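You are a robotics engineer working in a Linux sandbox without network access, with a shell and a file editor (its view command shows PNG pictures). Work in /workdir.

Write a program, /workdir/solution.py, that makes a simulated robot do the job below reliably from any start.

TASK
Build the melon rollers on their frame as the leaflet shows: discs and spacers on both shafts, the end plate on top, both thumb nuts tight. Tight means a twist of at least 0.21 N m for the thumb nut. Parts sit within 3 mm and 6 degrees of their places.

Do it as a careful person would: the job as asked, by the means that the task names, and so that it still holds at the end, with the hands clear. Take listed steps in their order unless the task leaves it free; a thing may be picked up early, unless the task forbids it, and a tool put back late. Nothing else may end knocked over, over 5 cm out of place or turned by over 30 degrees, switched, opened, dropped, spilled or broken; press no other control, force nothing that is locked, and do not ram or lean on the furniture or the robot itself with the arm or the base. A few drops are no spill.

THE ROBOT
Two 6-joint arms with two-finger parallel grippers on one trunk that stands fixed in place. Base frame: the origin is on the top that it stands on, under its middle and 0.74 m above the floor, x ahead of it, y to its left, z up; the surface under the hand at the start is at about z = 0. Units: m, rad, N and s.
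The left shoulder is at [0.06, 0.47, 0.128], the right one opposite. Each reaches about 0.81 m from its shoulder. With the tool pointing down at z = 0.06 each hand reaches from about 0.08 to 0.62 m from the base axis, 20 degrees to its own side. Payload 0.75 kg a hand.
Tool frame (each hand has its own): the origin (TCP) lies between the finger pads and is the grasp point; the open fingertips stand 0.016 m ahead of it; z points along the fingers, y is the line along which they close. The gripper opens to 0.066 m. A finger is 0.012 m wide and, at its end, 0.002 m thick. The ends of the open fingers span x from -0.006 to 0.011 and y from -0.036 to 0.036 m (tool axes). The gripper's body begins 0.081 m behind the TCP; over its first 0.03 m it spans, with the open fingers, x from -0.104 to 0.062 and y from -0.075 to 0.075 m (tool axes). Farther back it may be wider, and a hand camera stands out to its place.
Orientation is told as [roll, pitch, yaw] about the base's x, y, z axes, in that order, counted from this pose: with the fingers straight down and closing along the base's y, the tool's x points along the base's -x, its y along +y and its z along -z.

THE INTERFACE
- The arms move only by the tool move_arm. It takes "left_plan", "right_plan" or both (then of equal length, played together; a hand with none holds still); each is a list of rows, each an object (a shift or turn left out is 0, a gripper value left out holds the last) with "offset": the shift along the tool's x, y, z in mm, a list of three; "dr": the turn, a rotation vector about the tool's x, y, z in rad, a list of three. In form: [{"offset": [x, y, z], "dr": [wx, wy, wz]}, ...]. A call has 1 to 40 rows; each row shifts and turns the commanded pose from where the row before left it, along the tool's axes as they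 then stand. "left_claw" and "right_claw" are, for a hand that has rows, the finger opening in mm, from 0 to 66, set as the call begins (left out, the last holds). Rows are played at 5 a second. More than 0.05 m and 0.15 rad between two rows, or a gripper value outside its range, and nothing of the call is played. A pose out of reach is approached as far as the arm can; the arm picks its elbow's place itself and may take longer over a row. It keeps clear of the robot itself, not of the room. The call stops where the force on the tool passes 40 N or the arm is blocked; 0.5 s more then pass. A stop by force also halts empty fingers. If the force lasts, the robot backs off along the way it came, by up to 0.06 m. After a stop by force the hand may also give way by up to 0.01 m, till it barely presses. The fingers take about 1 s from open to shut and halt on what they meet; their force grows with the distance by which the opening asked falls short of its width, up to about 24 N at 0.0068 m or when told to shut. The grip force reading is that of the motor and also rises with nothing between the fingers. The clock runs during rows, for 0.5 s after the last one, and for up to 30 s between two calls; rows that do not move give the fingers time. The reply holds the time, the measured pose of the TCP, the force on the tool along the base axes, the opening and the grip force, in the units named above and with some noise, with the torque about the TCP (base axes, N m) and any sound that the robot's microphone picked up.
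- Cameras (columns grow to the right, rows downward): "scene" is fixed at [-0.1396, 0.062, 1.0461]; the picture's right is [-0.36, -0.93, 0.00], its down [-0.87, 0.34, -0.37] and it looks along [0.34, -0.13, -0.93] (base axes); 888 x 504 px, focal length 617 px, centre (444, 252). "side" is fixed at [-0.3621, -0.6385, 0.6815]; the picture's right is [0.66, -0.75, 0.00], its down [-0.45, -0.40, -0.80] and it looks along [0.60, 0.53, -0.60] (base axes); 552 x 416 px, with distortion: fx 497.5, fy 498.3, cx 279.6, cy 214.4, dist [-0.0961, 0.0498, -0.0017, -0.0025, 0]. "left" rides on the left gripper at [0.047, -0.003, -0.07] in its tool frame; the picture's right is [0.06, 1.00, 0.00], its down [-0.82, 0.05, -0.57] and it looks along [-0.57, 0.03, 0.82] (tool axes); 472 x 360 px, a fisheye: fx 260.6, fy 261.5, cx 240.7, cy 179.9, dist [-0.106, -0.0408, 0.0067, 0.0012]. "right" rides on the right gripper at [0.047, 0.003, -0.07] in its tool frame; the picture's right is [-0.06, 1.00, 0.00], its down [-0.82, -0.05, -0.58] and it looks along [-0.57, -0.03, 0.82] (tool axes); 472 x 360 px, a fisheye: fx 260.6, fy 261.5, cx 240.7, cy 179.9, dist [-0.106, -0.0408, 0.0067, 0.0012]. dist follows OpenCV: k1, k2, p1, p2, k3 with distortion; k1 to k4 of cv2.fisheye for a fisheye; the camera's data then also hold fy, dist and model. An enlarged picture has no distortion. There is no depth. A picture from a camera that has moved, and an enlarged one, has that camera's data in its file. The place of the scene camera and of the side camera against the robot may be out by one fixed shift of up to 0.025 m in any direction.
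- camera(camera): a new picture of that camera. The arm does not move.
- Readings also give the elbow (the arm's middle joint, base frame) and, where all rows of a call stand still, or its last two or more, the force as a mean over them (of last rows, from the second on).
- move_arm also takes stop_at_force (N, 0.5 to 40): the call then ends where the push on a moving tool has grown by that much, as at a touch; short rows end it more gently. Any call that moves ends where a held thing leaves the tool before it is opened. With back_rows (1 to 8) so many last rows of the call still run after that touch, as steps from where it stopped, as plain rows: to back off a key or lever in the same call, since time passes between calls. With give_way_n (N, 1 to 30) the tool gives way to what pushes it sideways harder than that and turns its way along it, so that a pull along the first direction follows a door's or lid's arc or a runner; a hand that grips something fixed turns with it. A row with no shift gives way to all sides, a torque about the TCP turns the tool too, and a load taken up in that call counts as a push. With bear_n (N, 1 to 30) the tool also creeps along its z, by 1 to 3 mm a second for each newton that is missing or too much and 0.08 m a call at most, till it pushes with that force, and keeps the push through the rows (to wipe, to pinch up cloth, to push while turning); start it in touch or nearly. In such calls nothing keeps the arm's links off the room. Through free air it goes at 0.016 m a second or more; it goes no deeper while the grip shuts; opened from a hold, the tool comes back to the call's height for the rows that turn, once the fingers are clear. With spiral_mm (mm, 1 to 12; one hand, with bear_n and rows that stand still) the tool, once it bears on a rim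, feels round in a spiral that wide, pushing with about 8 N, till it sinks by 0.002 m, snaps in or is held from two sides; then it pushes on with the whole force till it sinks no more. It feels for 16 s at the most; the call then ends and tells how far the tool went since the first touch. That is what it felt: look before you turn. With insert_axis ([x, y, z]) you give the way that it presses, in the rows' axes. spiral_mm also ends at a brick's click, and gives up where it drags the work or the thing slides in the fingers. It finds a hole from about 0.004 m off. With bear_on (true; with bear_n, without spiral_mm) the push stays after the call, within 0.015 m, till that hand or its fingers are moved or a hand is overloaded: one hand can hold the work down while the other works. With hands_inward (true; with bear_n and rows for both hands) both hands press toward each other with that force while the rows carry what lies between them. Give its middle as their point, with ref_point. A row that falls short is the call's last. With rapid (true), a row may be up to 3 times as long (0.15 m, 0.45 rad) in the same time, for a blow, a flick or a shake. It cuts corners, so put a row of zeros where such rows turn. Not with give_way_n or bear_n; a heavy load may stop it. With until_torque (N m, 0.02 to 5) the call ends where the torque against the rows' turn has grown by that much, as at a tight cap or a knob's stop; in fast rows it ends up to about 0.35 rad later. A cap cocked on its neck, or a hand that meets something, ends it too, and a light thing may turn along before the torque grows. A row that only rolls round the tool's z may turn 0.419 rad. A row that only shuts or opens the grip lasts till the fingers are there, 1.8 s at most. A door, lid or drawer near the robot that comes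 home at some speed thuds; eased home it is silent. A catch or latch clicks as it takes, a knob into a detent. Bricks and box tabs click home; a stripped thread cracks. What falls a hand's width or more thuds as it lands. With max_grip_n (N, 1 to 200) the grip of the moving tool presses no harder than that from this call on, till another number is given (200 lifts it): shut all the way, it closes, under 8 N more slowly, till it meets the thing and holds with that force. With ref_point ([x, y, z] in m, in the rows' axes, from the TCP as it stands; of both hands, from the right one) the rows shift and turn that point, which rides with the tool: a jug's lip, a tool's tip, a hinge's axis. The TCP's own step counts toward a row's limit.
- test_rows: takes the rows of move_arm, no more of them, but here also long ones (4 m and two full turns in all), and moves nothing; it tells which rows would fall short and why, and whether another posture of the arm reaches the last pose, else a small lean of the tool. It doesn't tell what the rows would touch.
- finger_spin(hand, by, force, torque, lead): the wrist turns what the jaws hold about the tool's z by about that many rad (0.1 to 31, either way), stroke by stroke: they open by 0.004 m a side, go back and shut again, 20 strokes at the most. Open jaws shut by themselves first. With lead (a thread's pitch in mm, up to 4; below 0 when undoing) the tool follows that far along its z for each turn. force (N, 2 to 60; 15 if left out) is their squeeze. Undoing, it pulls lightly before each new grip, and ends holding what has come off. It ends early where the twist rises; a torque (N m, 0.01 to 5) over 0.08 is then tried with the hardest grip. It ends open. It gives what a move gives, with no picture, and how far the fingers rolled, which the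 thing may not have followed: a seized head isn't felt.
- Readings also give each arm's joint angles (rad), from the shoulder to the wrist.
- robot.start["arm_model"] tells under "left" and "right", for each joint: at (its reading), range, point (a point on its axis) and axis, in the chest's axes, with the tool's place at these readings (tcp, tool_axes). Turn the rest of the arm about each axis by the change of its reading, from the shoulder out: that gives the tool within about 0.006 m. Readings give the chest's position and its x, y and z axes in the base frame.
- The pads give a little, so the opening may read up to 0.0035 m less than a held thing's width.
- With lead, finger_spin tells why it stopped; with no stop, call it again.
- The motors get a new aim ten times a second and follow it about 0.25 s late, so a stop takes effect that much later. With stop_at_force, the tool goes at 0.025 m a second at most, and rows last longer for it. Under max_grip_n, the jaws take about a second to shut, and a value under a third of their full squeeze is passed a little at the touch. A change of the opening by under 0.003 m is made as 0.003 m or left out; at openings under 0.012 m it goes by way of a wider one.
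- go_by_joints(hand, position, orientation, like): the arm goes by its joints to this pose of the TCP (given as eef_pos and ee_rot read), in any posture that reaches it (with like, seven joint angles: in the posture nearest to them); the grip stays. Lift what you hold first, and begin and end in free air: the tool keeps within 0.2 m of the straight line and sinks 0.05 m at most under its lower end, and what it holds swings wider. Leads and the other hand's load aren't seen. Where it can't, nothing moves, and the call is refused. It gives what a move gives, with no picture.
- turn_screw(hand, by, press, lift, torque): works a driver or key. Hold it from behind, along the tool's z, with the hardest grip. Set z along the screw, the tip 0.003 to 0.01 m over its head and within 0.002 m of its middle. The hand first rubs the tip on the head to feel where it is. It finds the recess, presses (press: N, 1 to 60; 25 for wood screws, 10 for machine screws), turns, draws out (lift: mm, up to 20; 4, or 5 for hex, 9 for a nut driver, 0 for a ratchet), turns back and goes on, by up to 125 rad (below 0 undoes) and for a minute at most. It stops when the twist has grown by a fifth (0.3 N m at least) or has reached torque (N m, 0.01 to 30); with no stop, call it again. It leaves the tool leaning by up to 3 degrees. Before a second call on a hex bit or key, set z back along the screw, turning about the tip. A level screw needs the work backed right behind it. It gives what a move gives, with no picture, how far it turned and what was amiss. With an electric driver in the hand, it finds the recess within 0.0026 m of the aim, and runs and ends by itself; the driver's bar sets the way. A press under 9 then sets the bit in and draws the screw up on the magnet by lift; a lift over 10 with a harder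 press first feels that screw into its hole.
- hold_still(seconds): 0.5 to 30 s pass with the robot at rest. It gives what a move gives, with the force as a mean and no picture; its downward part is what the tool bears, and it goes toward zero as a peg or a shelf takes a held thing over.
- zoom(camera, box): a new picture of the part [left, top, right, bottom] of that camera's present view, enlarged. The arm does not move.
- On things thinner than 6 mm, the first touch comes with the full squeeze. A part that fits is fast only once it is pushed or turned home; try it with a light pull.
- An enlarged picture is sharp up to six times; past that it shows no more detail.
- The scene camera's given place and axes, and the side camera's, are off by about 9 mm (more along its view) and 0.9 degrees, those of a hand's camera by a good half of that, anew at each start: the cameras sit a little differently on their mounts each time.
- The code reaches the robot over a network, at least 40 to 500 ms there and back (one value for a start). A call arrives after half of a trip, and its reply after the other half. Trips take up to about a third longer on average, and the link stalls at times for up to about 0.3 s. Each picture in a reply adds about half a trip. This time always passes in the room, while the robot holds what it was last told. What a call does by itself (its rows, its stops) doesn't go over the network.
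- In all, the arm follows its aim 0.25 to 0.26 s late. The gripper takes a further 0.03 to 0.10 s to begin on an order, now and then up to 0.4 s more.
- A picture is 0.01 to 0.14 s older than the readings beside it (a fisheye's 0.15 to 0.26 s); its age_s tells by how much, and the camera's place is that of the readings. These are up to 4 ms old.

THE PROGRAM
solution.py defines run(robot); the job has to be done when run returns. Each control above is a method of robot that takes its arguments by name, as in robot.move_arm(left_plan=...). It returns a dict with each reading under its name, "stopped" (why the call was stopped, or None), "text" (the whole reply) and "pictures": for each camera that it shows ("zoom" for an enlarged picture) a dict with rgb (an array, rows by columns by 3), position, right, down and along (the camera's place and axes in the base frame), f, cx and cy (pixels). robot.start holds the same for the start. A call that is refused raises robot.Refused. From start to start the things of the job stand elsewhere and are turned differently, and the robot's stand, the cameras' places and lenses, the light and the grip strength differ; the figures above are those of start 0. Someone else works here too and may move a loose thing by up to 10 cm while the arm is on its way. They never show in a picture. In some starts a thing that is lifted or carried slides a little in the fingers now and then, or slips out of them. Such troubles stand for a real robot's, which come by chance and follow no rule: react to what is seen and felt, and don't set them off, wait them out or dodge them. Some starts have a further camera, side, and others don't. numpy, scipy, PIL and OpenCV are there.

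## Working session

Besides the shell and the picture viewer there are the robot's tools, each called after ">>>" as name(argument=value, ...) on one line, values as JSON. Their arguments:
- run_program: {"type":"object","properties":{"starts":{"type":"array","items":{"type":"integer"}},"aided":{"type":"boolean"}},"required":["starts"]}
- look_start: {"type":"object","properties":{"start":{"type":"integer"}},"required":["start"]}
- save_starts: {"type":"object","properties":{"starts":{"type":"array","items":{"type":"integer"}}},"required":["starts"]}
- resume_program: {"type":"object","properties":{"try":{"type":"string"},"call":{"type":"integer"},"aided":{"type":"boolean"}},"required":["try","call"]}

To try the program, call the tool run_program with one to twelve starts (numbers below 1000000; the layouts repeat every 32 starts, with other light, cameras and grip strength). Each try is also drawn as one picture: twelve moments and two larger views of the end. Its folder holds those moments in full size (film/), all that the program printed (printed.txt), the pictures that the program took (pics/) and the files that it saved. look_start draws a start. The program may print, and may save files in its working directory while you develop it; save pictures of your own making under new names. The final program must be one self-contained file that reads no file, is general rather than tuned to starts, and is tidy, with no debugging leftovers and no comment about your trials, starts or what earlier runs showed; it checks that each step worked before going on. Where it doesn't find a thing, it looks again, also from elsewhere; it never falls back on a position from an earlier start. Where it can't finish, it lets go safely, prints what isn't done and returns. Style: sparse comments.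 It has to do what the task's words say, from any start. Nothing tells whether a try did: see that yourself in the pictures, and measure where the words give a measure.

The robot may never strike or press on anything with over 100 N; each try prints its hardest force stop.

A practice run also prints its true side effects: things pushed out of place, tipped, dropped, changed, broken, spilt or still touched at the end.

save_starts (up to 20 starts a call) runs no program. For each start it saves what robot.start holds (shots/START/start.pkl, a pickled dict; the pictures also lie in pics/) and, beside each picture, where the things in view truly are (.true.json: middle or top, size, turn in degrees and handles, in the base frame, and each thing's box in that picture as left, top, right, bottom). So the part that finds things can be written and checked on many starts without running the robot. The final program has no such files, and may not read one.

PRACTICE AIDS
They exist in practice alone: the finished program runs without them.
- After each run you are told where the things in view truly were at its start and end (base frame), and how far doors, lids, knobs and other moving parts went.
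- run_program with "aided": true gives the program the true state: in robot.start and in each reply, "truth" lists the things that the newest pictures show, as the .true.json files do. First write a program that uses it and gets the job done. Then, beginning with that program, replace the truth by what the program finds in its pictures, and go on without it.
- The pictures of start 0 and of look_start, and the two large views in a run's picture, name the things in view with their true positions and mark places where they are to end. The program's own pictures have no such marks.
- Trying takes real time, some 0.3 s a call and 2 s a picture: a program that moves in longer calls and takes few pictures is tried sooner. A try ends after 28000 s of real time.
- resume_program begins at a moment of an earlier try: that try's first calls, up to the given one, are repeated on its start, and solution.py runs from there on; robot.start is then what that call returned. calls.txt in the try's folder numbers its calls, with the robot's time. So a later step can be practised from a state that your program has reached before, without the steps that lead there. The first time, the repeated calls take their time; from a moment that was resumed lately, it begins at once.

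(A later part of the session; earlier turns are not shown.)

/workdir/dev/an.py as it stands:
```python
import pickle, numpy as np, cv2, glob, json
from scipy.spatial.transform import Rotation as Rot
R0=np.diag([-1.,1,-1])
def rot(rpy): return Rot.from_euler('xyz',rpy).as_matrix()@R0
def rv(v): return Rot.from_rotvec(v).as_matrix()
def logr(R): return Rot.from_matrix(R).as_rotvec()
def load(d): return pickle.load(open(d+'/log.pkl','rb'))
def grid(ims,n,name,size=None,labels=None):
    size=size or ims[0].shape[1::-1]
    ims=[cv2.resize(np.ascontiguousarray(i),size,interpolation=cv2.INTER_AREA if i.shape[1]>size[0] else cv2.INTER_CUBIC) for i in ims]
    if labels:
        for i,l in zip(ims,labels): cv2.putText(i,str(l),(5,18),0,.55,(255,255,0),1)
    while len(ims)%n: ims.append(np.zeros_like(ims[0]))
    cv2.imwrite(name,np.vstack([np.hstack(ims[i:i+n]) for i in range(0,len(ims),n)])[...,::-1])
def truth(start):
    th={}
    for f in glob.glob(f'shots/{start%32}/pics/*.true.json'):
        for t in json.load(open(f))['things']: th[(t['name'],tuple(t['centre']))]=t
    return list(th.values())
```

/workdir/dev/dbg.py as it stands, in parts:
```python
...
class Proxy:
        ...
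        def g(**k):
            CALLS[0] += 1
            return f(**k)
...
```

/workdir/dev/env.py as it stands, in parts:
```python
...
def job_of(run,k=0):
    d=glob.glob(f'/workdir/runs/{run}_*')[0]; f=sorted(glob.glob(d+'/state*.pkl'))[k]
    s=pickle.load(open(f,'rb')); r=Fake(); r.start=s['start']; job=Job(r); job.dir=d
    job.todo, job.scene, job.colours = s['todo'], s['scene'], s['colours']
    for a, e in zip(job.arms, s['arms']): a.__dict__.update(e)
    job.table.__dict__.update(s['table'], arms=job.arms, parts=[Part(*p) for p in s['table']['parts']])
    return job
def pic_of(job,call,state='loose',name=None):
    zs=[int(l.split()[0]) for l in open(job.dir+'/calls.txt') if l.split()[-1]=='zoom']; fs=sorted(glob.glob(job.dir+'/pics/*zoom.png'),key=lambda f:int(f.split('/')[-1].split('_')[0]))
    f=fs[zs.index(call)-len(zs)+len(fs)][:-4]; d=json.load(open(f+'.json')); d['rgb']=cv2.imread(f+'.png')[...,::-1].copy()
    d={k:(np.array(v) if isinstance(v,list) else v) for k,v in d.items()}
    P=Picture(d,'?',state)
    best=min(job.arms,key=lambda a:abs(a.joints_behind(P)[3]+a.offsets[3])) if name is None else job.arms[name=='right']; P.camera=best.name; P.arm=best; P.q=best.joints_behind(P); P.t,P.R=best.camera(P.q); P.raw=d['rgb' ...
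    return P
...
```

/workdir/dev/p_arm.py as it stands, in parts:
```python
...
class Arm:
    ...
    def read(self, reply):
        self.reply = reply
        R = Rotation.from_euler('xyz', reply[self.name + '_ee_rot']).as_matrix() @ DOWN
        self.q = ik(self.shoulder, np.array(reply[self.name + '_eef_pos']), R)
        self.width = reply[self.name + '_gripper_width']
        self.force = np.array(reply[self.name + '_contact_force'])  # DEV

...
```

>>> run_program(starts=[0,8,13,27])

```text
start 0: the program ran to its end; ended at 1406 s after 833 calls; force stops 0; side effects: none; picture: runs/019_start0/film.png
truly, at the start (base frame, m): large disc middle [0.068, -0.318, 0.009], turned 75.0 degrees; large disc middle [0.183, 0.231, 0.009], turned -59.0 degrees; medium disc middle [0.154, -0.344, 0.009], turned -88.0 degrees; medium disc middle [0.251, 0.117, 0.009], turned -142.0 degrees; small disc middle [0.353, 0.149, 0.009], turned -31.0 degrees; small disc middle [0.354, -0.49, 0.009], turned 153.0 degrees; spacer sleeve middle [0.432, 0.166, 0.01], turned 151.0 degrees; spacer sleeve middle [0.156, 0.363, 0.01], turned -83.0 degrees; small disc middle [0.238, -0.167, 0.009], turned 10.0 degrees; small disc middle [0.234, -0.236, 0.009], turned 53.0 degrees; medium disc middle [0.043, 0.294, 0.009], turned -42.0 degrees; medium disc middle [0.412, -0.087, 0.009], turned 121.0 degrees; large disc middle [0.4, 0.276, 0.009], turned -25.0 degrees; large disc middle [0.396, -0.235, 0.009], turned -74.0 degrees; end plate middle [0.32, -0.042, 0.006], turned -84.0 degrees; thumb nut middle [0.422, 0.036, 0.009], turned 8.0 degrees
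truly, at the end (base frame, m): large disc middle [0.226, -0.093, 0.021], turned 55.0 degrees; large disc middle [0.226, -0.006, 0.125], turned -20.0 degrees; medium disc middle [0.226, -0.093, 0.037], turned -73.0 degrees; medium disc middle [0.226, -0.005, 0.037], turned -105.0 degrees; small disc middle [0.226, -0.006, 0.054], turned -99.0 degrees; small disc middle [0.226, -0.093, 0.054], turned -134.0 degrees; spacer sleeve middle [0.226, -0.093, 0.073], turned 103.0 degrees; spacer sleeve middle [0.226, -0.006, 0.073], turned -64.0 degrees; small disc middle [0.226, -0.006, 0.091], turned 32.0 degrees; small disc middle [0.225, -0.093, 0.091], turned 64.0 degrees; medium disc middle [0.226, -0.006, 0.108], turned -20.0 degrees; medium disc middle [0.225, -0.094, 0.108], turned 142.0 degrees; large disc middle [0.226, -0.005, 0.021], turned -104.0 degrees; large disc middle [0.225, -0.093, 0.125], turned -43.0 degrees; end plate middle [0.226, -0.049, 0.142], turned -90.0 degrees; thumb nut middle [0.226, -0.005, 0.156], turned -31.0 degrees
time 1405.6 left 0 noticed large disc [119.1 286.2  17. ] 1.5600974267889847|SETBACK [213.1, 204.1] the part is no longer there|sp|sp|sp|sp|SETBACK [576.4, 573.0] the arm cannot go there|sp|sp|SETBACK [1194.7, 1153.6] the part has shifted|SETBACK [1209.9, 1153.6] stopped in row 7 (left hand): the held thing left the t|noticed thumb nut [112.1  -1.3  17. ] 1.3872836908077293

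start 8: the program crashed; ended at 875 s after 465 calls; force stops 0; side effects: none; picture: runs/019_start8/film.png
truly, at the start (base frame, m): large disc middle [0.33, -0.09, 0.009], turned 30.0 degrees; large disc middle [0.23, 0.284, 0.009], turned -177.0 degrees; medium disc middle [0.23, -0.473, 0.009], turned -44.0 degrees; medium disc middle [0.102, 0.181, 0.009], turned 62.0 degrees; small disc middle [0.199, 0.177, 0.009], turned 16.0 degrees; small disc middle [0.151, -0.176, 0.009], turned 149.0 degrees; spacer sleeve middle [0.351, 0.228, 0.01], turned -150.0 degrees; spacer sleeve middle [0.108, 0.305, 0.01], turned -6.0 degrees; small disc middle [0.341, -0.224, 0.009], turned -34.0 degrees; small disc middle [0.346, 0.031, 0.009], turned -48.0 degrees; medium disc middle [-0.105, 0.042, 0.009], turned 155.0 degrees; medium disc middle [0.225, -0.344, 0.009], turned 167.0 degrees; large disc middle [0.153, 0.106, 0.009], turned -80.0 degrees; large disc middle [0.056, -0.314, 0.009], turned -19.0 degrees; end plate middle [0.222, -0.022, 0.006], turned 76.0 degrees; thumb nut middle [0.322, 0.125, 0.009], turned 77.0 degrees
truly, at the end (base frame, m): large disc middle [0.125, -0.094, 0.021], turned 62.0 degrees; large disc middle [0.125, -0.007, 0.021], turned 178.0 degrees; medium disc middle [0.125, -0.095, 0.038], turned 33.0 degrees; medium disc middle [0.125, -0.007, 0.038], turned 89.0 degrees; small disc middle [0.125, -0.007, 0.055], turned 36.0 degrees; small disc middle [0.125, -0.095, 0.091], turned 150.0 degrees; spacer sleeve middle [0.125, -0.007, 0.073], turned -159.0 degrees; spacer sleeve middle [0.125, -0.094, 0.073], turned 73.0 degrees; small disc middle [0.125, -0.095, 0.055], turned -15.0 degrees; small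 disc middle [0.125, -0.006, 0.092], turned -61.0 degrees; medium disc middle [-0.105, 0.042, 0.009], turned 155.0 degrees; medium disc middle [0.125, -0.095, 0.108], turned -152.0 degrees; large disc middle [0.153, 0.106, 0.009], turned -80.0 degrees; large disc middle [0.064, -0.384, 0.009], turned -15.0 degrees; end plate middle [0.222, -0.022, 0.006], turned 76.0 degrees; thumb nut middle [0.322, 0.125, 0.009], turned 77.0 degrees
Traceback (most recent call last):
  File "solution.py", line 1180, in run
    job.build()
    ~~~~~~~~~^^
  File "solution.py", line 1171, in build
    self.add(*self.todo[0])
    ~~~~~~~~^^^^^^^^^^^^^^^
  File "solution.py", line 1146, in add
    arm = self.fetch(kind, side)
  File "solution.py", line 1008, in fetch
    self.pick(part, grasp)
    ~~~~~~~~~^^^^^^^^^^^^^
  File "solution.py", line 928, in pick
    if not arm.can_go(grasp.p, R):
           ~~~~~~~~~~^^^^^^^^^^^^
  File "solution.py", line 226, in can_go
    verdict = self.robot.test_rows(**{self.name + '_plan': rows})
  File "solution.py", line 1205, in g
    return f(**k)
Refused: the rows must be a list of 1 to 40 entries

start 13: the program ran to its end; ended at 1445 s after 724 calls; force stops 0; side effects: none; picture: runs/019_start13/film.png
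truly, at the start (base frame, m): large disc middle [0.401, -0.524, 0.009], turned 66.0 degrees; large disc middle [0.294, 0.048, 0.009], turned -130.0 degrees; medium disc middle [0.415, -0.311, 0.009], turned 140.0 degrees; medium disc middle [0.369, -0.158, 0.009], turned -116.0 degrees; small disc middle [0.381, -0.057, 0.009], turned 0.0 degrees; small disc middle [0.131, -0.288, 0.009], turned 159.0 degrees; spacer sleeve middle [0.112, 0.005, 0.01], turned -44.0 degrees; spacer sleeve middle [0.474, 0.238, 0.01], turned 165.0 degrees; small disc middle [0.196, -0.399, 0.009], turned 158.0 degrees; small disc middle [0.358, -0.412, 0.009], turned -35.0 degrees; medium disc middle [0.211, 0.297, 0.009], turned 61.0 degrees; medium disc middle [0.173, -0.069, 0.009], turned -76.0 degrees; large disc middle [0.232, 0.196, 0.009], turned -73.0 degrees; large disc middle [0.296, -0.29, 0.009], turned 7.0 degrees; end plate middle [0.469, -0.13, 0.006], turned 69.0 degrees; thumb nut middle [0.391, 0.098, 0.009], turned 93.0 degrees
truly, at the end (base frame, m): large disc middle [0.276, -0.056, 0.021], turned 134.0 degrees; large disc middle [0.275, -0.143, 0.125], turned -170.0 degrees; medium disc middle [0.275, -0.143, 0.037], turned 166.0 degrees; medium disc middle [0.276, -0.055, 0.037], turned -104.0 degrees; small disc middle [0.275, -0.056, 0.091], turned 12.0 degrees; small disc middle [0.275, -0.143, 0.054], turned 149.0 degrees; spacer sleeve middle [0.275, -0.144, 0.073], turned -76.0 degrees; spacer sleeve middle [0.276, -0.056, 0.073], turned 105.0 degrees; small disc middle [0.276, -0.055, 0.054], turned -169.0 degrees; small disc middle [0.275, -0.144, 0.091], turned 14.0 degrees; medium disc middle [0.275, -0.056, 0.108], turned 12.0 degrees; medium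 disc middle [0.275, -0.143, 0.108], turned -89.0 degrees; large disc middle [0.275, -0.056, 0.125], turned -112.0 degrees; large disc middle [0.275, -0.144, 0.021], turned 25.0 degrees; end plate middle [0.276, -0.099, 0.142], turned 90.0 degrees; thumb nut middle [0.276, -0.056, 0.156], turned 107.0 degrees
time 1444.5 left 0 sp|sp

start 27: the program ran to its end; ended at 1419 s after 786 calls; force stops 0; side effects: none; picture: runs/019_start27/film.png
truly, at the start (base frame, m): large disc middle [0.122, -0.171, 0.009], turned 19.0 degrees; large disc middle [0.285, 0.188, 0.009], turned -111.0 degrees; medium disc middle [0.264, -0.33, 0.009], turned -111.0 degrees; medium disc middle [0.07, 0.161, 0.009], turned 7.0 degrees; small disc middle [0.353, 0.275, 0.009], turned 147.0 degrees; small disc middle [0.595, -0.206, 0.009], turned -14.0 degrees; spacer sleeve middle [0.504, 0.36, 0.01], turned -155.0 degrees; spacer sleeve middle [0.512, 0.262, 0.01], turned -113.0 degrees; small disc middle [0.418, -0.157, 0.009], turned 123.0 degrees; small disc middle [0.404, -0.269, 0.009], turned 105.0 degrees; medium disc middle [0.194, 0.256, 0.009], turned 163.0 degrees; medium disc middle [0.192, -0.043, 0.009], turned -115.0 degrees; large disc middle [0.442, 0.143, 0.009], turned 42.0 degrees; large disc middle [0.373, -0.458, 0.009], turned -81.0 degrees; end plate middle [0.403, -0.001, 0.006], turned -90.0 degrees; thumb nut middle [0.338, 0.381, 0.009], turned -130.0 degrees
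truly, at the end (base frame, m): large disc middle [0.275, -0.042, 0.022], turned -10.0 degrees; large disc middle [0.274, 0.039, 0.132], turned -120.0 degrees; medium disc middle [0.275, -0.043, 0.039], turned -40.0 degrees; medium disc middle [0.274, 0.04, 0.115], turned 30.0 degrees; small disc middle [0.274, 0.043, 0.061], turned 128.0 degrees; small disc middle [0.274, 0.041, 0.098], turned 43.0 degrees; spacer sleeve middle [0.274, 0.042, 0.08], turned 156.0 degrees; spacer sleeve middle [0.275, -0.045, 0.075], turned -170.0 degrees; small disc middle [0.275, -0.047, 0.093], turned 142.0 degrees; small disc middle [0.275, -0.044, 0.056], turned 135.0 degrees; medium disc middle [0.275, 0.044, 0.044], turned 157.0 degrees; medium disc middle [0.275, -0.048, 0.11], turned -124.0 degrees; large disc middle [0.274, 0.045, 0.028], turned 18.0 degrees; large disc middle [0.275, -0.049, 0.127], turned -19.0 degrees; end plate middle [0.275, -0.006, 0.146], turned 90.0 degrees; thumb nut middle [0.274, 0.037, 0.171], turned -152.0 degrees
Stopped: no thumb nut was found within reach. Not done: thumb nut (shaft 2)
time 1418.7 left 1 noticed medium disc [ 339.3 -392.4   17. ] 0.8345022516736789|SETBACK [233.5, 242.2] the part is no longer there|sp|sp|sp|sp
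```

```bash
cd /workdir; for s in 0 13; do sed -n '/STEP 14/,$p' runs/019_start$s/log.txt | grep -v "^[0-9]* \(grip\|at\|close\|map\|cal\|creep\) " | cut -c1-150; done
```

```text
564 STEP 14 ('end plate', 0) 951.4
567 stub 0 [0.  0.1 0.4] 0.84
568 stub 1 [2.7 1.1 0.2] 0.52
568 pick 959.8 end plate right [100. -80.  12.] lean 0 cost 0.0
581 held end plate [-0.5 -0.2 -6.6] [ 0.1 -0.2  0.2] 0.84
586 lower [-0.6 -1.4  9.6] [ 3.6 10.6 12.8]
587 spiral [ -0.2   0.3 -14.3] stopped in row 3 (right hand): it sank and bears again, or is held from two sides; the commanded pose is now the measur
588 down [-2.3  0.6  9.1] [ 8.  11.3  3.1]
592 seated end plate 0 [-0.6  1.1 -0.1] [-0.1 -0.1  0.5] 0.7 ['spacer', 'thumb nut']
592 STEP 15 ('thumb nut', 0) 995.1
592 pick 995.1 thumb nut right [ 339.2 -349.1   17. ] lean 0 cost 0.0
606 stub 0 [0.3 0.1 0.5] 0.73
607 held thumb nut [ 0.1 -0.3 -1.5] [ 0.   0.1 -0. ] 0.82
613 nut on [ 0.1 -0.1 -4.1] [ 0.1  1.6 -0.4]
618 seated thumb nut 0 [-0.4 -0.4  3.6] [ 0.7 -0.6 -0. ] 0.7 ['spacer', 'thumb nut']
627 stroke 5.6 [-0.2 -0.2  1.2] 0.0291 0.02 [-1.7 -3.9  0.1] None
632 stroke 11.1 [0.1 0.2 0.1] 0.0284 0.05 [1.6 4.5 1. ] None
636 stroke 16.7 [ 0.1  0.1 -0.7] 0.0288 0.02 [3.3 6.2 2.6] None
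645 stroke 22.3 [-0.  -0.2 -2.8] 0.029 0.03 [-1.5 -2.5 -0.4] None
653 stroke 27.9 [-0.2 -0.1 -3.3] 0.0283 0.08 [4.3 7.5 7.1] None
659 stroke 33.4 [-0.3 -0.1 -4.4] 0.029 0.05 [0.2 0.6 1.8] None
663 stroke 36.8 [-1.6 -0.3 -4.8] 0.0285 -0.23 [-3.4 -2.8 -0.7] stopped in row 10 (right hand): the torque grew by the amoun
666 before -0.04
667 twist [-1.3 -0.4 -4.9] 0.029 0.45 23.5 [-0.3  0.6  4.3]
674 before -0.03
675 twist [-1.5 -0.1 -5.4] 0.029 0.41 24.3 [1.2 2.6 3.6]
680 before 0.02
681 twist [-1.9 -0.7 -5.4] 0.0286 0.17 23.8 [-3.3 -6.4  1.4]
685 seated thumb nut 0 [-0.7  0.7 -3.5] [ 0.6 -0.5 -0. ] 0.68 ['spacer', 'thumb nut']
685 STEP 16 ('thumb nut', 1) 1149.3
685 pick 955.8 thumb nut left [422.6  35.2  17. ] lean 18 cost 0.3
698 put [120.  20.  17.]
705 pick 1182.1 thumb nut left [120.  20.  17.] lean 0 cost 0.4
712 SETBACK [1194.7, 1153.6] the part has shifted
714 pick 1198.4 thumb nut left [123.9  13.6  17. ] lean 0 cost 0.4
723 SETBACK [1209.9, 1153.6] stopped in row 7 (left hand): the held thing left the tool; the commanded pose is now the measured one
731 noticed thumb nut [112.1  -1.3  17. ] 1.3872836908077293
731 pick 1223.5 thumb nut left [112.1  -1.3  17. ] lean 0 cost 0.7
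750 stub 1 [-1.9 -1.4 -0.3] 0.61
751 held thumb nut [ 2.6  0.2 -5.5] [0.  3.9 0. ] 0.57
757 nut on [-0.2  0.5 -3.8] [ 1.6 -9.1  4. ]
762 seated thumb nut 1 [-0.1  1.3  2.9] [ 0.1 -0.5  0. ] 0.55 ['spacer', 'thumb nut']
771 stroke 5.6 [-1.2 -0.2 -0. ] 0.029 0.03 [-1.7  2.8  0.9] None
777 stroke 11.1 [-0.7 -0.6 -0.1] 0.0289 0.07 [  3.1 -12.4   6.1] None
782 stroke 16.7 [-0.8 -0.2 -1.1] 0.0283 0.02 [ 0.5 -9.5  5.6] None
789 stroke 22.3 [-0.6 -0.4 -2.6] 0.029 0.04 [ 2.8 -6.9  2. ] None
794 stroke 27.9 [-0.9 -0.3 -3.9] 0.0288 0.02 [ 0.7 -5.2  0.8] None
798 stroke 33.5 [-0.9 -0.2 -4.9] 0.0283 0.04 [  4.2 -12.9   8. ] None
802 stroke 39.0 [-0.8 -0.1 -6.6] 0.0291 0.07 [  4.2 -12.    5.2] None
807 stroke 40.4 [-6.1 -2.3 -5.2] 0.0271 0.07 [-4.9 -0.2  0.1] stopped in row 6 (left hand): the torque grew by the amount 
814 before -0.09
815 twist [-0.5  0.4 -4.1] 0.0288 0.4 23.9 [-3.1  5.9 -0.5]
823 before 0.01
824 twist [-0.8  0.8 -5. ] 0.0288 0.36 24.1 [ 2.1 -9.2  6.8]
827 before -0.06
828 twist [-0.9  1.2 -5. ] 0.0288 0.31 24.0 [-7.4 21.  -8.6]
832 seated thumb nut 1 [-0.3  1.2 -6.5] [-0.2 -0.4  0. ] 0.57 ['spacer', 'thumb nut']
514 STEP 14 ('end plate', 0) 1019.1
516 stub 0 [0.5 0.6 0.4] 0.92
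517 stub 1 [ 0.3 -0.4  0.2] 0.5
517 pick 1022.7 end plate right [ 472.2 -125.8   12. ] lean 0 cost 0.7
531 held end plate [ 0.8 -0.1 -8.1] [-0.  -0.1 -0.2] 0.82
534 lower [ 0.  -0.2 -0.4] [ 2.2  6.3 -2. ]
535 down [ 0.1  0.7 -0.7] [ 2.4  5.2 -1. ]
539 seated end plate 0 [ 0.5  1.1 -0.5] [-0.1 -0.1  0.2] 0.73 ['spacer', 'thumb nut']
539 STEP 15 ('thumb nut', 0) 1062.5
539 pick 1062.5 thumb nut right [ 100.8 -162.    17. ] lean 0 cost 0.0
551 stub 0 [-0.   0.1  0.5] 0.74
552 held thumb nut [ 1.5 -0.3 -1.1] [ 0.2  0.5 -0. ] 0.84
558 nut on [ 0.1 -0.  -4.3] [3.9 5.  6.2]
563 seated thumb nut 0 [-0.1  0.2  3.5] [ 0.5 -0.4 -0. ] 0.74 ['spacer', 'thumb nut']
569 stroke 5.6 [-0.4  0.4  1.5] 0.0289 0.02 [ 0.8  0.2 -0.1] None
575 stroke 11.1 [-0.2  0.1  0.5] 0.0289 0.08 [-1.3 -1.   0.5] None
579 stroke 16.7 [ 0.1  0.4 -0.8] 0.0282 0.01 [3.8 6.2 6.1] None
587 stroke 22.3 [ 0.4 -0.1 -2.4] 0.029 0.05 [-3.8 -6.4  0.4] None
591 stroke 27.9 [ 0.3  0.4 -2.8] 0.0286 0.01 [1.  1.7 1.8] None
600 stroke 33.4 [-0.2 -0.1 -4.5] 0.0283 0.02 [0.9 0.5 0.1] None
604 stroke 36.9 [-0.7 -0.  -4.8] 0.0283 -0.26 [2.5 3.2 4.6] stopped in row 10 (right hand): the torque grew by the amoun
610 before -0.03
611 twist [-0.4 -0.8 -4.2] 0.0283 0.43 32.6 [-4.2 -6.6  0.2]
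614 before -0.03
615 twist [-0.9 -0.3 -4.4] 0.0285 0.4 32.7 [-3.1 -6.5 -0.1]
618 before -0.01
619 twist [-0.9 -0.2 -4.2] 0.0283 0.42 33.2 [-3.1 -5.3 -0.3]
623 seated thumb nut 0 [ 0.   0.8 -3.9] [ 0.5 -0.5  0. ] 0.7 ['spacer', 'thumb nut']
623 STEP 16 ('thumb nut', 1) 1232.1
623 pick 961.9 thumb nut left [392.9 100.7  17. ] lean 0 cost 0.0
634 put [140. -20.  17.]
641 pick 1236.8 thumb nut right [140. -20.  17.] lean 0 cost 0.0
653 stub 1 [1.3 1.4 0.6] 0.91
654 held thumb nut [ 0.1 -0.2 -1.2] [ 0.   0.3 -0. ] 0.89
660 nut on [-0.5  0.2 -4.5] [ 0.1 -0.5 -3.2]
665 seated thumb nut 1 [-0.6 -0.3  3.2] [ 0.3 -0.2 -0. ] 0.74 ['spacer', 'thumb nut']
674 stroke 5.6 [-0.2  0.6  0.9] 0.0289 0.03 [3.7 6.3 1.1] None
678 stroke 11.2 [-0.7  0.1 -0. ] 0.0281 0.05 [0.5 1.7 0.2] None
684 stroke 16.7 [-0.4  0.1 -0.8] 0.0289 0.02 [1.4 2.2 0.4] None
688 stroke 22.3 [-0.6 -0.4 -1.8] 0.0287 0.05 [ 6.9 13.8 10.1] None
695 stroke 27.9 [-0.5  0.8 -3.6] 0.0282 0.01 [-1.2 -0.7  0. ] None
699 stroke 33.5 [-0.5  0.1 -4.4] 0.029 0.05 [0.6 2.  0.6] None
703 stroke 36.7 [-1.3 -0.9 -5.2] 0.0285 -0.37 [-3.6 -4.6 -0.3] stopped in row 10 (right hand): the torque grew by the amoun
709 before -0.08
710 twist [-1.2 -1.5 -5.4] 0.0289 0.37 33.3 [-1.9 -3.8  0.4]
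713 before 0.03
714 twist [-1.5 -1.2 -5. ] 0.0286 0.13 32.5 [3.5 7.  8. ]
718 before -0.03
719 twist [-1.4 -0.7 -4.4] 0.0287 0.41 32.8 [0.1 0.9 2.7]
723 seated thumb nut 1 [-0.7 -0.4 -3.4] [ 0.7 -0.3 -0. ] 0.73 ['spacer', 'thumb nut']
```

View /workdir/runs/019_start27/film.png

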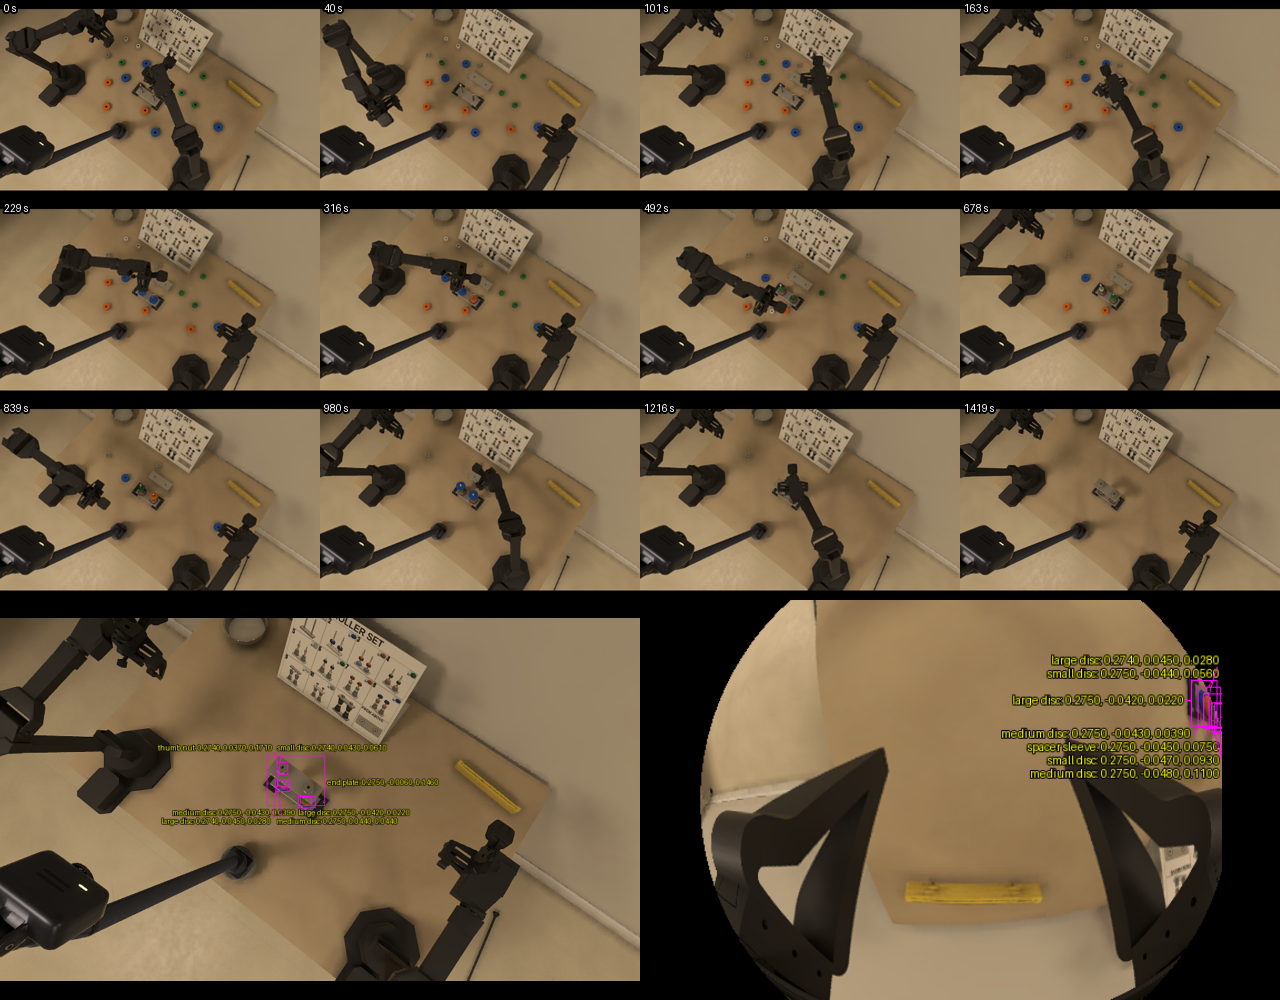

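```bash
cd /workdir; sed -n '/STEP 12/,$p' runs/019_start27/log.txt | grep -v "^[0-9]* \(grip\|at\|close\|cal\) " | cut -c1-150
```

```text
478 STEP 12 ('large disc', 0) 863.8
478 pick 821.5 large disc right [ 372.4 -458.5   17. ] lean 0 cost 0.0
495 creep [ 0.4 -0.5  0.4]
495 stub 0 [-0.1 -0.9  0.8] 0.95
496 held large disc [-1.  -0.2 -1.7] [-0.4 -0.5 -0.3] 0.87
501 lower [ 0.4 -1.  -1.3] [ 0.5  2.1 -1. ]
504 lower [-0.3  0.1 -1. ] [1.3 1.  0.9]
505 down [-0.3  0.4 -0.9] [ 0.1  0.4 -1.6]
509 creep [ 0.1 -0.6 -0.3]
509 stub 0 [-0.1 -0.   0.3] 0.96
509 seated large disc 0 [-0.1 -0.3  0.6] [-0.2 -0.1 -0. ] 0.96 ['large disc']
509 STEP 13 ('large disc', 1) 912.1
509 pick 868.3 large disc left [287.1 189.6  17. ] lean 0 cost 0.0
512 creep [-1.2  0.3  0. ]
515 creep [-0.9  0.2 -0. ]
525 creep [-1.   0.5  0.1]
525 stub 1 [-0.1  0.   0.8] 0.92
526 held large disc [ 0.5  0.2 -2.8] [-0.2 -0.2 -0. ] 0.83
529 lower [0.9 0.  0.4] [ 2.2 -3.7  0.8]
535 lower [ 0.5 -0.4  1.1] [-0.5  1.2 -3. ]
536 down [ 0.3 -0.2 -0.2] [-4.9  9.5 -7.8]
540 creep [-0.7 -0.1 -0.2]
540 stub 1 [-0.  -0.2  0.6] 0.95
540 seated large disc 1 [-0.3 -0.1  0.7] [0.  0.1 0. ] 0.93 ['large disc']
540 STEP 14 ('end plate', 0) 959.6
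540 pick 916.6 end plate right [403.8  -1.2  12. ] lean 25 cost 0.7
543 creep [ 1.1 -0.1 -0.7]
546 creep [ 0.6  0.1 -0.4]
556 put [140.  20.  12.]
559 creep [ 0.7 -0.5 -0. ]
566 stub 0 [-0.4  1.1  0.5] 0.43
567 stub 1 [-0.8 -1.1  0.6] 0.79
567 pick 1008.1 end plate right [140.  20.  12.] lean 0 cost 0.0
569 creep [ 0.8  0.  -0.1]
582 held end plate [ 0.  -0.1 -6.3] [-0.1 -0.2 -0.1] 0.86
588 lower [-0.5  0.4 -0.8] [ 6.8 14.8  2.2]
589 down [-0.4 -0.6  2.7] [ -5.2 -14.4  -9. ]
593 creep [ 0.3  0.7 -0.3]
593 seated end plate 0 [ 0.1 -0.4 -0.5] [-0.1  0.  -0.1] 0.66 ['spacer', 'thumb nut']
593 STEP 15 ('thumb nut', 0) 1054.2
593 pick 964.1 thumb nut left [482.1  69.3  17. ] lean 18 cost 0.3
596 creep [-0.7  0.1 -0.3]
604 put [140. -40.  17.]
606 creep [-1.1  0.7 -0. ]
611 pick 1061.1 thumb nut right [140. -40.  17.] lean 0 cost 0.0
614 creep [ 0.4 -0.4 -0.2]
617 creep [ 0.8 -0.6 -0.2]
626 creep [ 0.8  0.  -0. ]
626 stub 0 [ 0.7 -0.   1.1] 0.88
627 held thumb nut [ 0.6 -0.1 -2.1] [ 0.1 -0.6  0. ] 0.85
632 nut on [-0.9 -0.5 -3.6] [ 1.   0.1 -0.2]
637 seated thumb nut 0 [-0.3 -0.6  3.5] [ 0.2 -1.5  0. ] 0.67 ['spacer', 'thumb nut']
646 stroke 5.6 [-0.4  0.3  2.6] 0.0288 0.06 [-5.2 -9.6 -1.6] None
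655 stroke 11.1 [-0.7  0.   0.2] 0.0283 0.08 [ 0.2 -1.   0.1] None
659 stroke 16.7 [-0.4  0.2 -0.3] 0.029 0.02 [ 6.3 13.4  7.6] None
663 stroke 22.3 [-0.5  0.7 -1.5] 0.0285 -0.01 [-2.3 -5.  -0.4] None
668 stroke 27.9 [ 0.   0.9 -2.4] 0.0283 0.04 [2.  4.9 2.4] None
672 stroke 33.5 [-0.6  1.1 -3.3] 0.029 0.05 [-1.3  0.1  0. ] None
676 stroke 36.7 [-1.3  0.3 -3.9] 0.0285 -0.42 [-4.1 -5.5  0.1] stopped in row 10 (right hand): the torque grew by the amoun
683 before -0.03
684 twist [-1.6 -1.2 -4.2] 0.0288 0.43 32.6 [-3.5 -6.2 -0.3]
688 before -0.03
689 twist [-1.4 -0.5 -4.5] 0.0288 0.43 33.4 [ 4.7 10.5  6.9]
696 before 0.02
697 twist [-1.2 -0.4 -5.2] 0.029 0.48 33.2 [3.1 7.9 6.8]
701 creep [ 0.4 -0.5 -0. ]
701 seated thumb nut 0 [-0.1  0.3 -3. ] [ 0.2 -0.6 -0. ] 0.65 ['spacer', 'thumb nut']
701 STEP 16 ('thumb nut', 1) 1248.1
701 pick 1094.9 thumb nut left [341.7 382.2  17. ] lean 0 cost 0.0
714 stub 1 [2.8 2.6 0.9] 0.86
715 held thumb nut [ 0.5  0.1 -0.4] [ 0.  -0.4  0. ] 0.56
721 nut on [-0.3  0.1 -0.6] [-1.1  0.  -0.6]
722 spiral [-1.  -1.3 -7.8] None
727 creep [-1.2  0.5  0.2]
727 seated thumb nut 1 [-2.8  1.6 -4.8] [-0.3  0.2 -0. ] 0.11 ['spacer', 'thumb nut']
738 creep [-1.1  0.5 -0.1]
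740 creep [ 0.5  1.3 -0.1]
742 creep [-1.1  1.5 -0.2]
744 creep [-1.   0.9  0. ]
746 creep [-0.9  0.5 -0.1]
750 creep [-0.9  1.2 -0.4]
752 creep [-1.1  1.2 -0.3]
756 creep [-0.7 -0.2  0.2]
758 creep [ 0.8 -0.  -0.2]
760 creep [0.6 0.5 0.1]
763 creep [ 0.7 -0.1 -0.2]
765 creep [0.3 0.7 0.3]
767 creep [ 0.6  0.1 -0.4]
769 creep [ 0.5 -0.4  0.1]
771 creep [ 0.7 -0.6 -0.4]
775 creep [ 0.7 -0.5  0.5]
781 creep [ 0.3 -0.5 -0.3]
786 map []
```

```bash
cd /workdir; sed -n 712,730p runs/019_start27/calls.txt | tr '\n' ';'; sed -n '/STEP 16/,$p' runs/019_start27/log.txt | grep " \(grip\|at\|close\) "; sed -i "s#d=glob.glob(f'/workdir/runs/{run}_\*')\[0\]#d=glob.glob(f'/workdir/runs/{run}*')[0]#" dev/env.py; cat > tmp/v.py <<'E'
exec(open('/workdir/dev/env.py').read())
job=job_of(sys.argv[1],-1); calls=list(map(int,sys.argv[2:]))
grid([pic_of(job,c).raw for c in calls],min(4,len(calls)),'tmp/a.png',(400,400) if len(calls)<4 else (340,340),calls)
E
python tmp/v.py 019_start27 707 714 715 727
```

```text
712 1266.6 s move_arm;713 1270.9 s move_arm;714 1271.1 s zoom;715 1271.4 s zoom;716 1272.9 s move_arm;717 1274.4 s move_arm;718 1275.7 s move_arm;719 1277.0 s move_arm;720 1278.3 s move_arm;721 1280.6 s move_arm;722 1298.3 s move_arm;723 1300.2 s move_arm;724 1301.5 s move_arm;725 1303.0 s move_arm;726 1305.0 s move_arm;727 1305.2 s zoom;728 1309.4 s move_arm;729 1309.6 s zoom;730 1310.0 s zoom;707 close [-0.4 -0.2 -0.1] 0.73
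710 at [-0.4  0.2 -2. ] [-2.1  2.2 -3.1]
711 grip 0.0283 33.0
```

View /workdir/tmp/a.png

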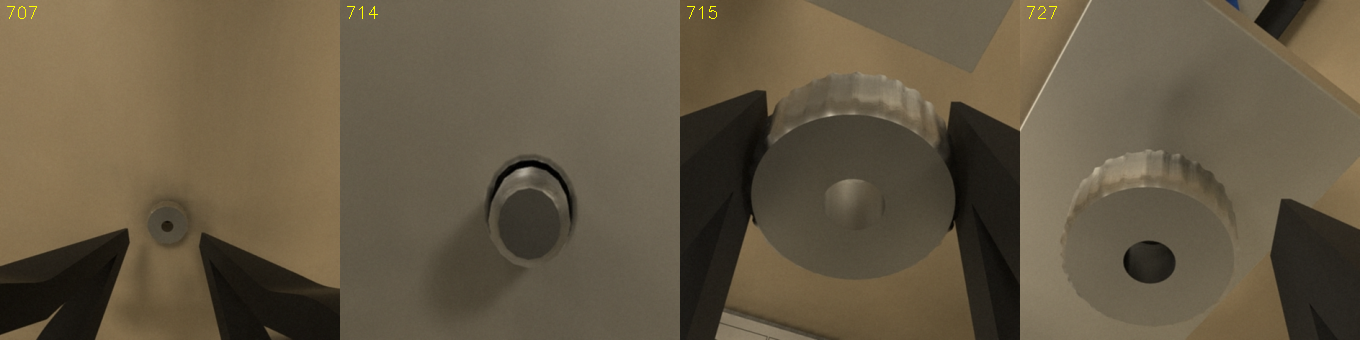

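```bash
cd /workdir; cat > tmp/st.py <<'E'
import re,sys,glob,numpy as np
np.set_printoptions(linewidth=220,suppress=True,precision=1)
def vec(l,k=0): return np.array(re.findall(r'\[([^\]]*)\]',l)[k].split(),float)
for d in sorted(glob.glob(f'runs/{sys.argv[1]}*')):
    L=open(d+'/log.txt').read().split('\n'); g=lambda t:[l for l in L if l.split()[1:2]==[t]]
    print(d,g('cal')[0][3:],'grip',np.median([float(l.split()[-1]) for l in g('grip')]))
    lo=[(int(l.split()[0]),vec(l)) for l in g('lower')]
    first=[v for i,(c,v) in enumerate(lo) if i==0 or c-lo[i-1][0]>12]; second=[v for i,(c,v) in enumerate(lo) if i and c-lo[i-1][0]<=12]
    print(' free z',np.array([v[2] for v in first])); print(' free xy',np.array([np.hypot(*v[:2]) for v in first]))
    print(' sh z',np.array([v[2] for v in second])); print(' sh xy',np.array([np.hypot(*v[:2]) for v in second]))
    print(' down z',np.array([vec(l)[2] for l in g('down')]))
    print(' at z',np.array([vec(l)[2] for l in g('at')]))
    print(' close z',np.array([vec(l)[2] for l in g('close')]),'min score',min(float(l.split()[-1]) for l in g('close')))
    print(' held',' '.join(f"{l.split()[2][:2]}{l.split()[-1][1:]}" for l in g('held')))
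    print(' seated',' '.join(f"{l.split()[2][:2]}{vec(l)[2]:+.0f}/{re.findall(r'\] ([\d.]+) \[',l)[0][1:]}" for l in g('seated')))
    print(' stub',' '.join(l.split()[-1][1:] for l in g('stub')), 'creeps',len(g('creep')))
E
python tmp/st.py 019
```

```text
runs/019_start0 cal 113 12 [ 0.8 -0.1 -0.2 -2.4  0.2 -1.6] [-0.4  0.2 -0.2  1.2 -0.  -0.3] 0.5 grip 23.6
 free z [-2.3  3.5 -0.9 -0.3  0.2 -0.8 -2.5 -3.9 -0.5 -0.1 -0.2  0.2 -0.4  0.5  9.6]
 free xy [0.3 1.1 0.8 0.6 0.7 0.4 1.  1.4 1.4 0.6 2.1 0.7 0.6 1.5 1.5]
 sh z [-1.5  9.9 10.6  9.9 -0.2 10.5 -1.9 -2.3  0.3  5.5 -1.3 -0.8 -3.3  2.8]
 sh xy [0.4 1.4 1.3 0.7 0.5 0.6 1.5 1.8 0.4 0.3 0.5 1.2 1.  0.4]
 down z [-0.3  3.4 -0.2 -4.5 -0.3  5.5  0.  -0.1 -1.1 -2.1 -1.5  0.6  0.2  1.1  9.1]
 at z [-0.8  0.3 -0.9 -1.   0.1 -1.1  1.7 -1.4 -0.4 -0.1  0.6 -0.5 -1.2 -1.3 -0.1 -1.6 -1.4 -0.4 -0.8 -1.7  0.4 -0.3]
 close z [-0.5  1.2  0.5  1.1  0.7 -0.2  0.8  0.9 -1.5 -0.8 -1.1  0.8  0.9  0.6 -1.  -0.5  0.1  0.2  0.3  0.2 -0.8 -1.4 -1.1 -1.7] min score 0.05
 held la.93 la.8 me.92 me.89 sm.91 sm.67 sp.58 sp.6 sm.91 sm.89 me.93 me.91 la.88 la.92 en.84 th.82 th.57
 seated la+0/.87 la-2/.86 me+1/.86 me-1/.86 sm+0/.81 sm-3/.81 sp-0/.78 sp-2/.79 sm+1/.77 sm+1/.8 me+0/.98 me-1/.96 la+0/.95 la-0/.97 en-0/.7 th+4/.7 th-4/.68 th+3/.55 th-6/.57
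 stub .9 .94 .86 .92 .96 .95 .93 .92 .95 .93 .93 .85 .94 .83 .89 .87 .89 .97 .87 .96 .95 .96 .92 .95 .96 .97 .71 .94 .84 .52 .73 .61 creeps 50
runs/019_start13 cal 108 12 [ 1.  -0.1 -0.1 -1.5  0.6 -2.4] [ 0.  -0.2  0.3  1.2 -1.8 -1. ] 0.31 grip 32.7
 free z [-0.7 -2.5 -0.9  2.  -1.1 -1.  -0.5 -2.1 -0.2 -1.2 -1.   0.8 -2.3  0.6 -0.4]
 free xy [1.2 1.8 0.1 0.9 0.2 1.7 1.3 1.  1.  0.8 1.1 1.6 0.7 1.4 0.2]
 sh z [ 0.5 -0.2 -0.8 -0.8 -1.1 10.   0.1  0.8  0.1 -0.3 -1.  -2.2 -1.7  9.9]
 sh xy [0.5 0.3 0.1 0.9 0.1 2.1 1.4 1.  0.9 0.6 0.3 0.4 0.1 0.9]
 down z [ 0.1 -0.3 -1.2 -0.1 -0.4 -1.5  1.9  0.4 -0.2  0.1 -0.2  0.5 -1.9 -3.  -0.7]
 at z [-0.8  0.7  0.1 -0.4  0.1 -0.7 -1.7 -0.5 -0.6 -0.2 -1.2 -1.2 -0.6  0.1 -0.7  0.6 -1.  -0.6  0.1 -0.7 -0.9 -0.8]
 close z [ 0.2  0.3  0.3  0.4  0.7  0.6 -2.7 -1.9 -1.9  0.8  0.5  0.   0.2  0.5  0.   0.3  0.2  0.6 -0.4  0.   0.2  0.2] min score 0.71
 held la.92 la.89 me.94 me.94 sm.89 sm.88 sp.54 sp.57 sm.88 sm.87 me.93 me.91 la.91 la.88 en.82 th.84 th.89
 seated la+0/.87 la+0/.84 me+1/.87 me+1/.87 sm+0/.84 sm+0/.83 sp-1/.79 sp-1/.8 sm+0/.97 sm+0/.94 me+0/.98 me+0/.98 la-0/.96 la-0/.99 en-0/.73 th+4/.74 th-4/.7 th+3/.74 th-3/.73
 stub .93 .97 .93 .97 .97 .97 .96 .97 .96 .97 .94 .95 .97 .94 .96 .9 .9 .97 .89 .97 .97 .98 .96 .97 .97 .96 .93 .95 .92 .5 .74 .91 creeps 29
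runs/019_start27 cal 113 12 [-1.2  0.4 -0.5  3.1 -0.5  3. ] [-0.5 -0.3  0.1  0.5  0.6 -1.3] 0.63 grip 32.6
 free z [-0.4  0.5  0.2  0.4 -0.7  1.1  1.6  1.7  0.7  2.6 -2.1  2.5 -1.3  0.4 -0.8]
 free xy [0.5 0.1 0.4 1.3 0.4 0.4 0.6 0.4 1.  0.4 0.9 0.3 1.1 0.9 0.6]
 sh z [-2.7  0.5 -1.5  9.5 11.   0.4  1.2  7.4 -2.2  0.9 -1.2  0.3 -1.   1.1]
 sh xy [0.9 0.4 0.  0.9 1.3 1.2 0.5 1.5 0.4 1.5 0.9 1.4 0.3 0.6]
 down z [-2.   0.9 -0.1 -2.6  6.  -0.1  1.7 -3.1 -1.7  0.  -1.8 -0.2 -0.9 -0.2  2.7]
 at z [-0.1 -0.7 -0.4  0.1 -1.6  0.3 -0.7  1.1  0.  -0.7 -0.8 -1.5 -0.4 -0.7  0.5  0.5  5.4 -1.2  0.2 -0.  -2. ]
 close z [ 0.6  0.6  0.8  1.4  1.2  2.3  1.2 -1.8 -2.5 -2.1  2.2  3.1  1.8  0.9  1.8  2.1  0.9  0.7 -0.5  0.7  0.3 -0.1] min score 0.1
 held la.85 la.82 me.89 me.76 sm.86 sm.79 sp.56 sp.55 sm.84 sm.81 me.82 me.84 la.87 la.83 en.86 th.85 th.56
 seated la+0/.88 la+1/.84 me+2/.87 me+1/.86 sm+1/.83 sm+2/.79 sp+0/.81 sp+0/.77 sm+1/.96 sm+2/.88 me+1/.98 me+1/.94 la+1/.96 la+1/.93 en-0/.66 th+4/.67 th-3/.65 th-5/.11
 stub .91 .94 .9 .93 .94 .96 .93 .94 .93 .93 .93 .92 .94 .88 .92 .85 .91 .96 .86 .95 .95 .97 .92 .95 .95 .96 .92 .95 .43 .79 .88 .86 creeps 93
runs/019_start8 cal 99 12 [-0.   0.3 -0.  -0.7  0.5  0.2] [ 1.   0.2  0.1 -2.6  0.   0.6] 0.64 grip 32.4
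 free z [-0.8 -2.9 -2.5  0.8  2.2  0.7 -1.3 -0.7 -1.1  1.9 -3.2]
 free xy [0.9 1.1 1.3 0.8 0.9 0.3 0.2 1.  0.4 1.1 1.9]
 sh z [ 0.6 -1.9 11.7 -0.2  2.6  1.3 -0.8 10.5  0.2 -0.1 -0.6]
 sh xy [0.6 0.3 1.7 1.3 1.2 0.6 1.2 0.8 0.3 1.3 0.5]
 down z [ 1.4 -1.1 -1.3  0.9  2.7  1.2  0.6 -2.8 -0.5  1.1 -0.7]
 at z [-0.3  0.4 -0.1 -0.  -0.7  1.2  2.3  0.4  0.2 -0.1  1.   0.2]
 close z [ 0.3  1.  -0.8 -0.1  1.   0.8  0.5  0.7 -0.9 -3.6  1.7  0.2  0.3  1.4  4.3  1.1] min score 0.05
 held la.77 la.87 me.81 me.87 sm.75 sm.86 sp.5 sp.51 sm.65 sm.86 me.8
 seated la+2/.83 la+2/.86 me+2/.84 me+3/.85 sm+2/.75 sm+2/.82 sp+1/.77 sp+2/.79 sm+2/.84 sm+2/.83 me+2/.88
 stub .52 .92 .75 .83 .86 .91 .78 .81 .79 .91 .71 .77 .83 .69 .73 .7 .7 .92 .64 .79 .85 .91 creeps 52
```

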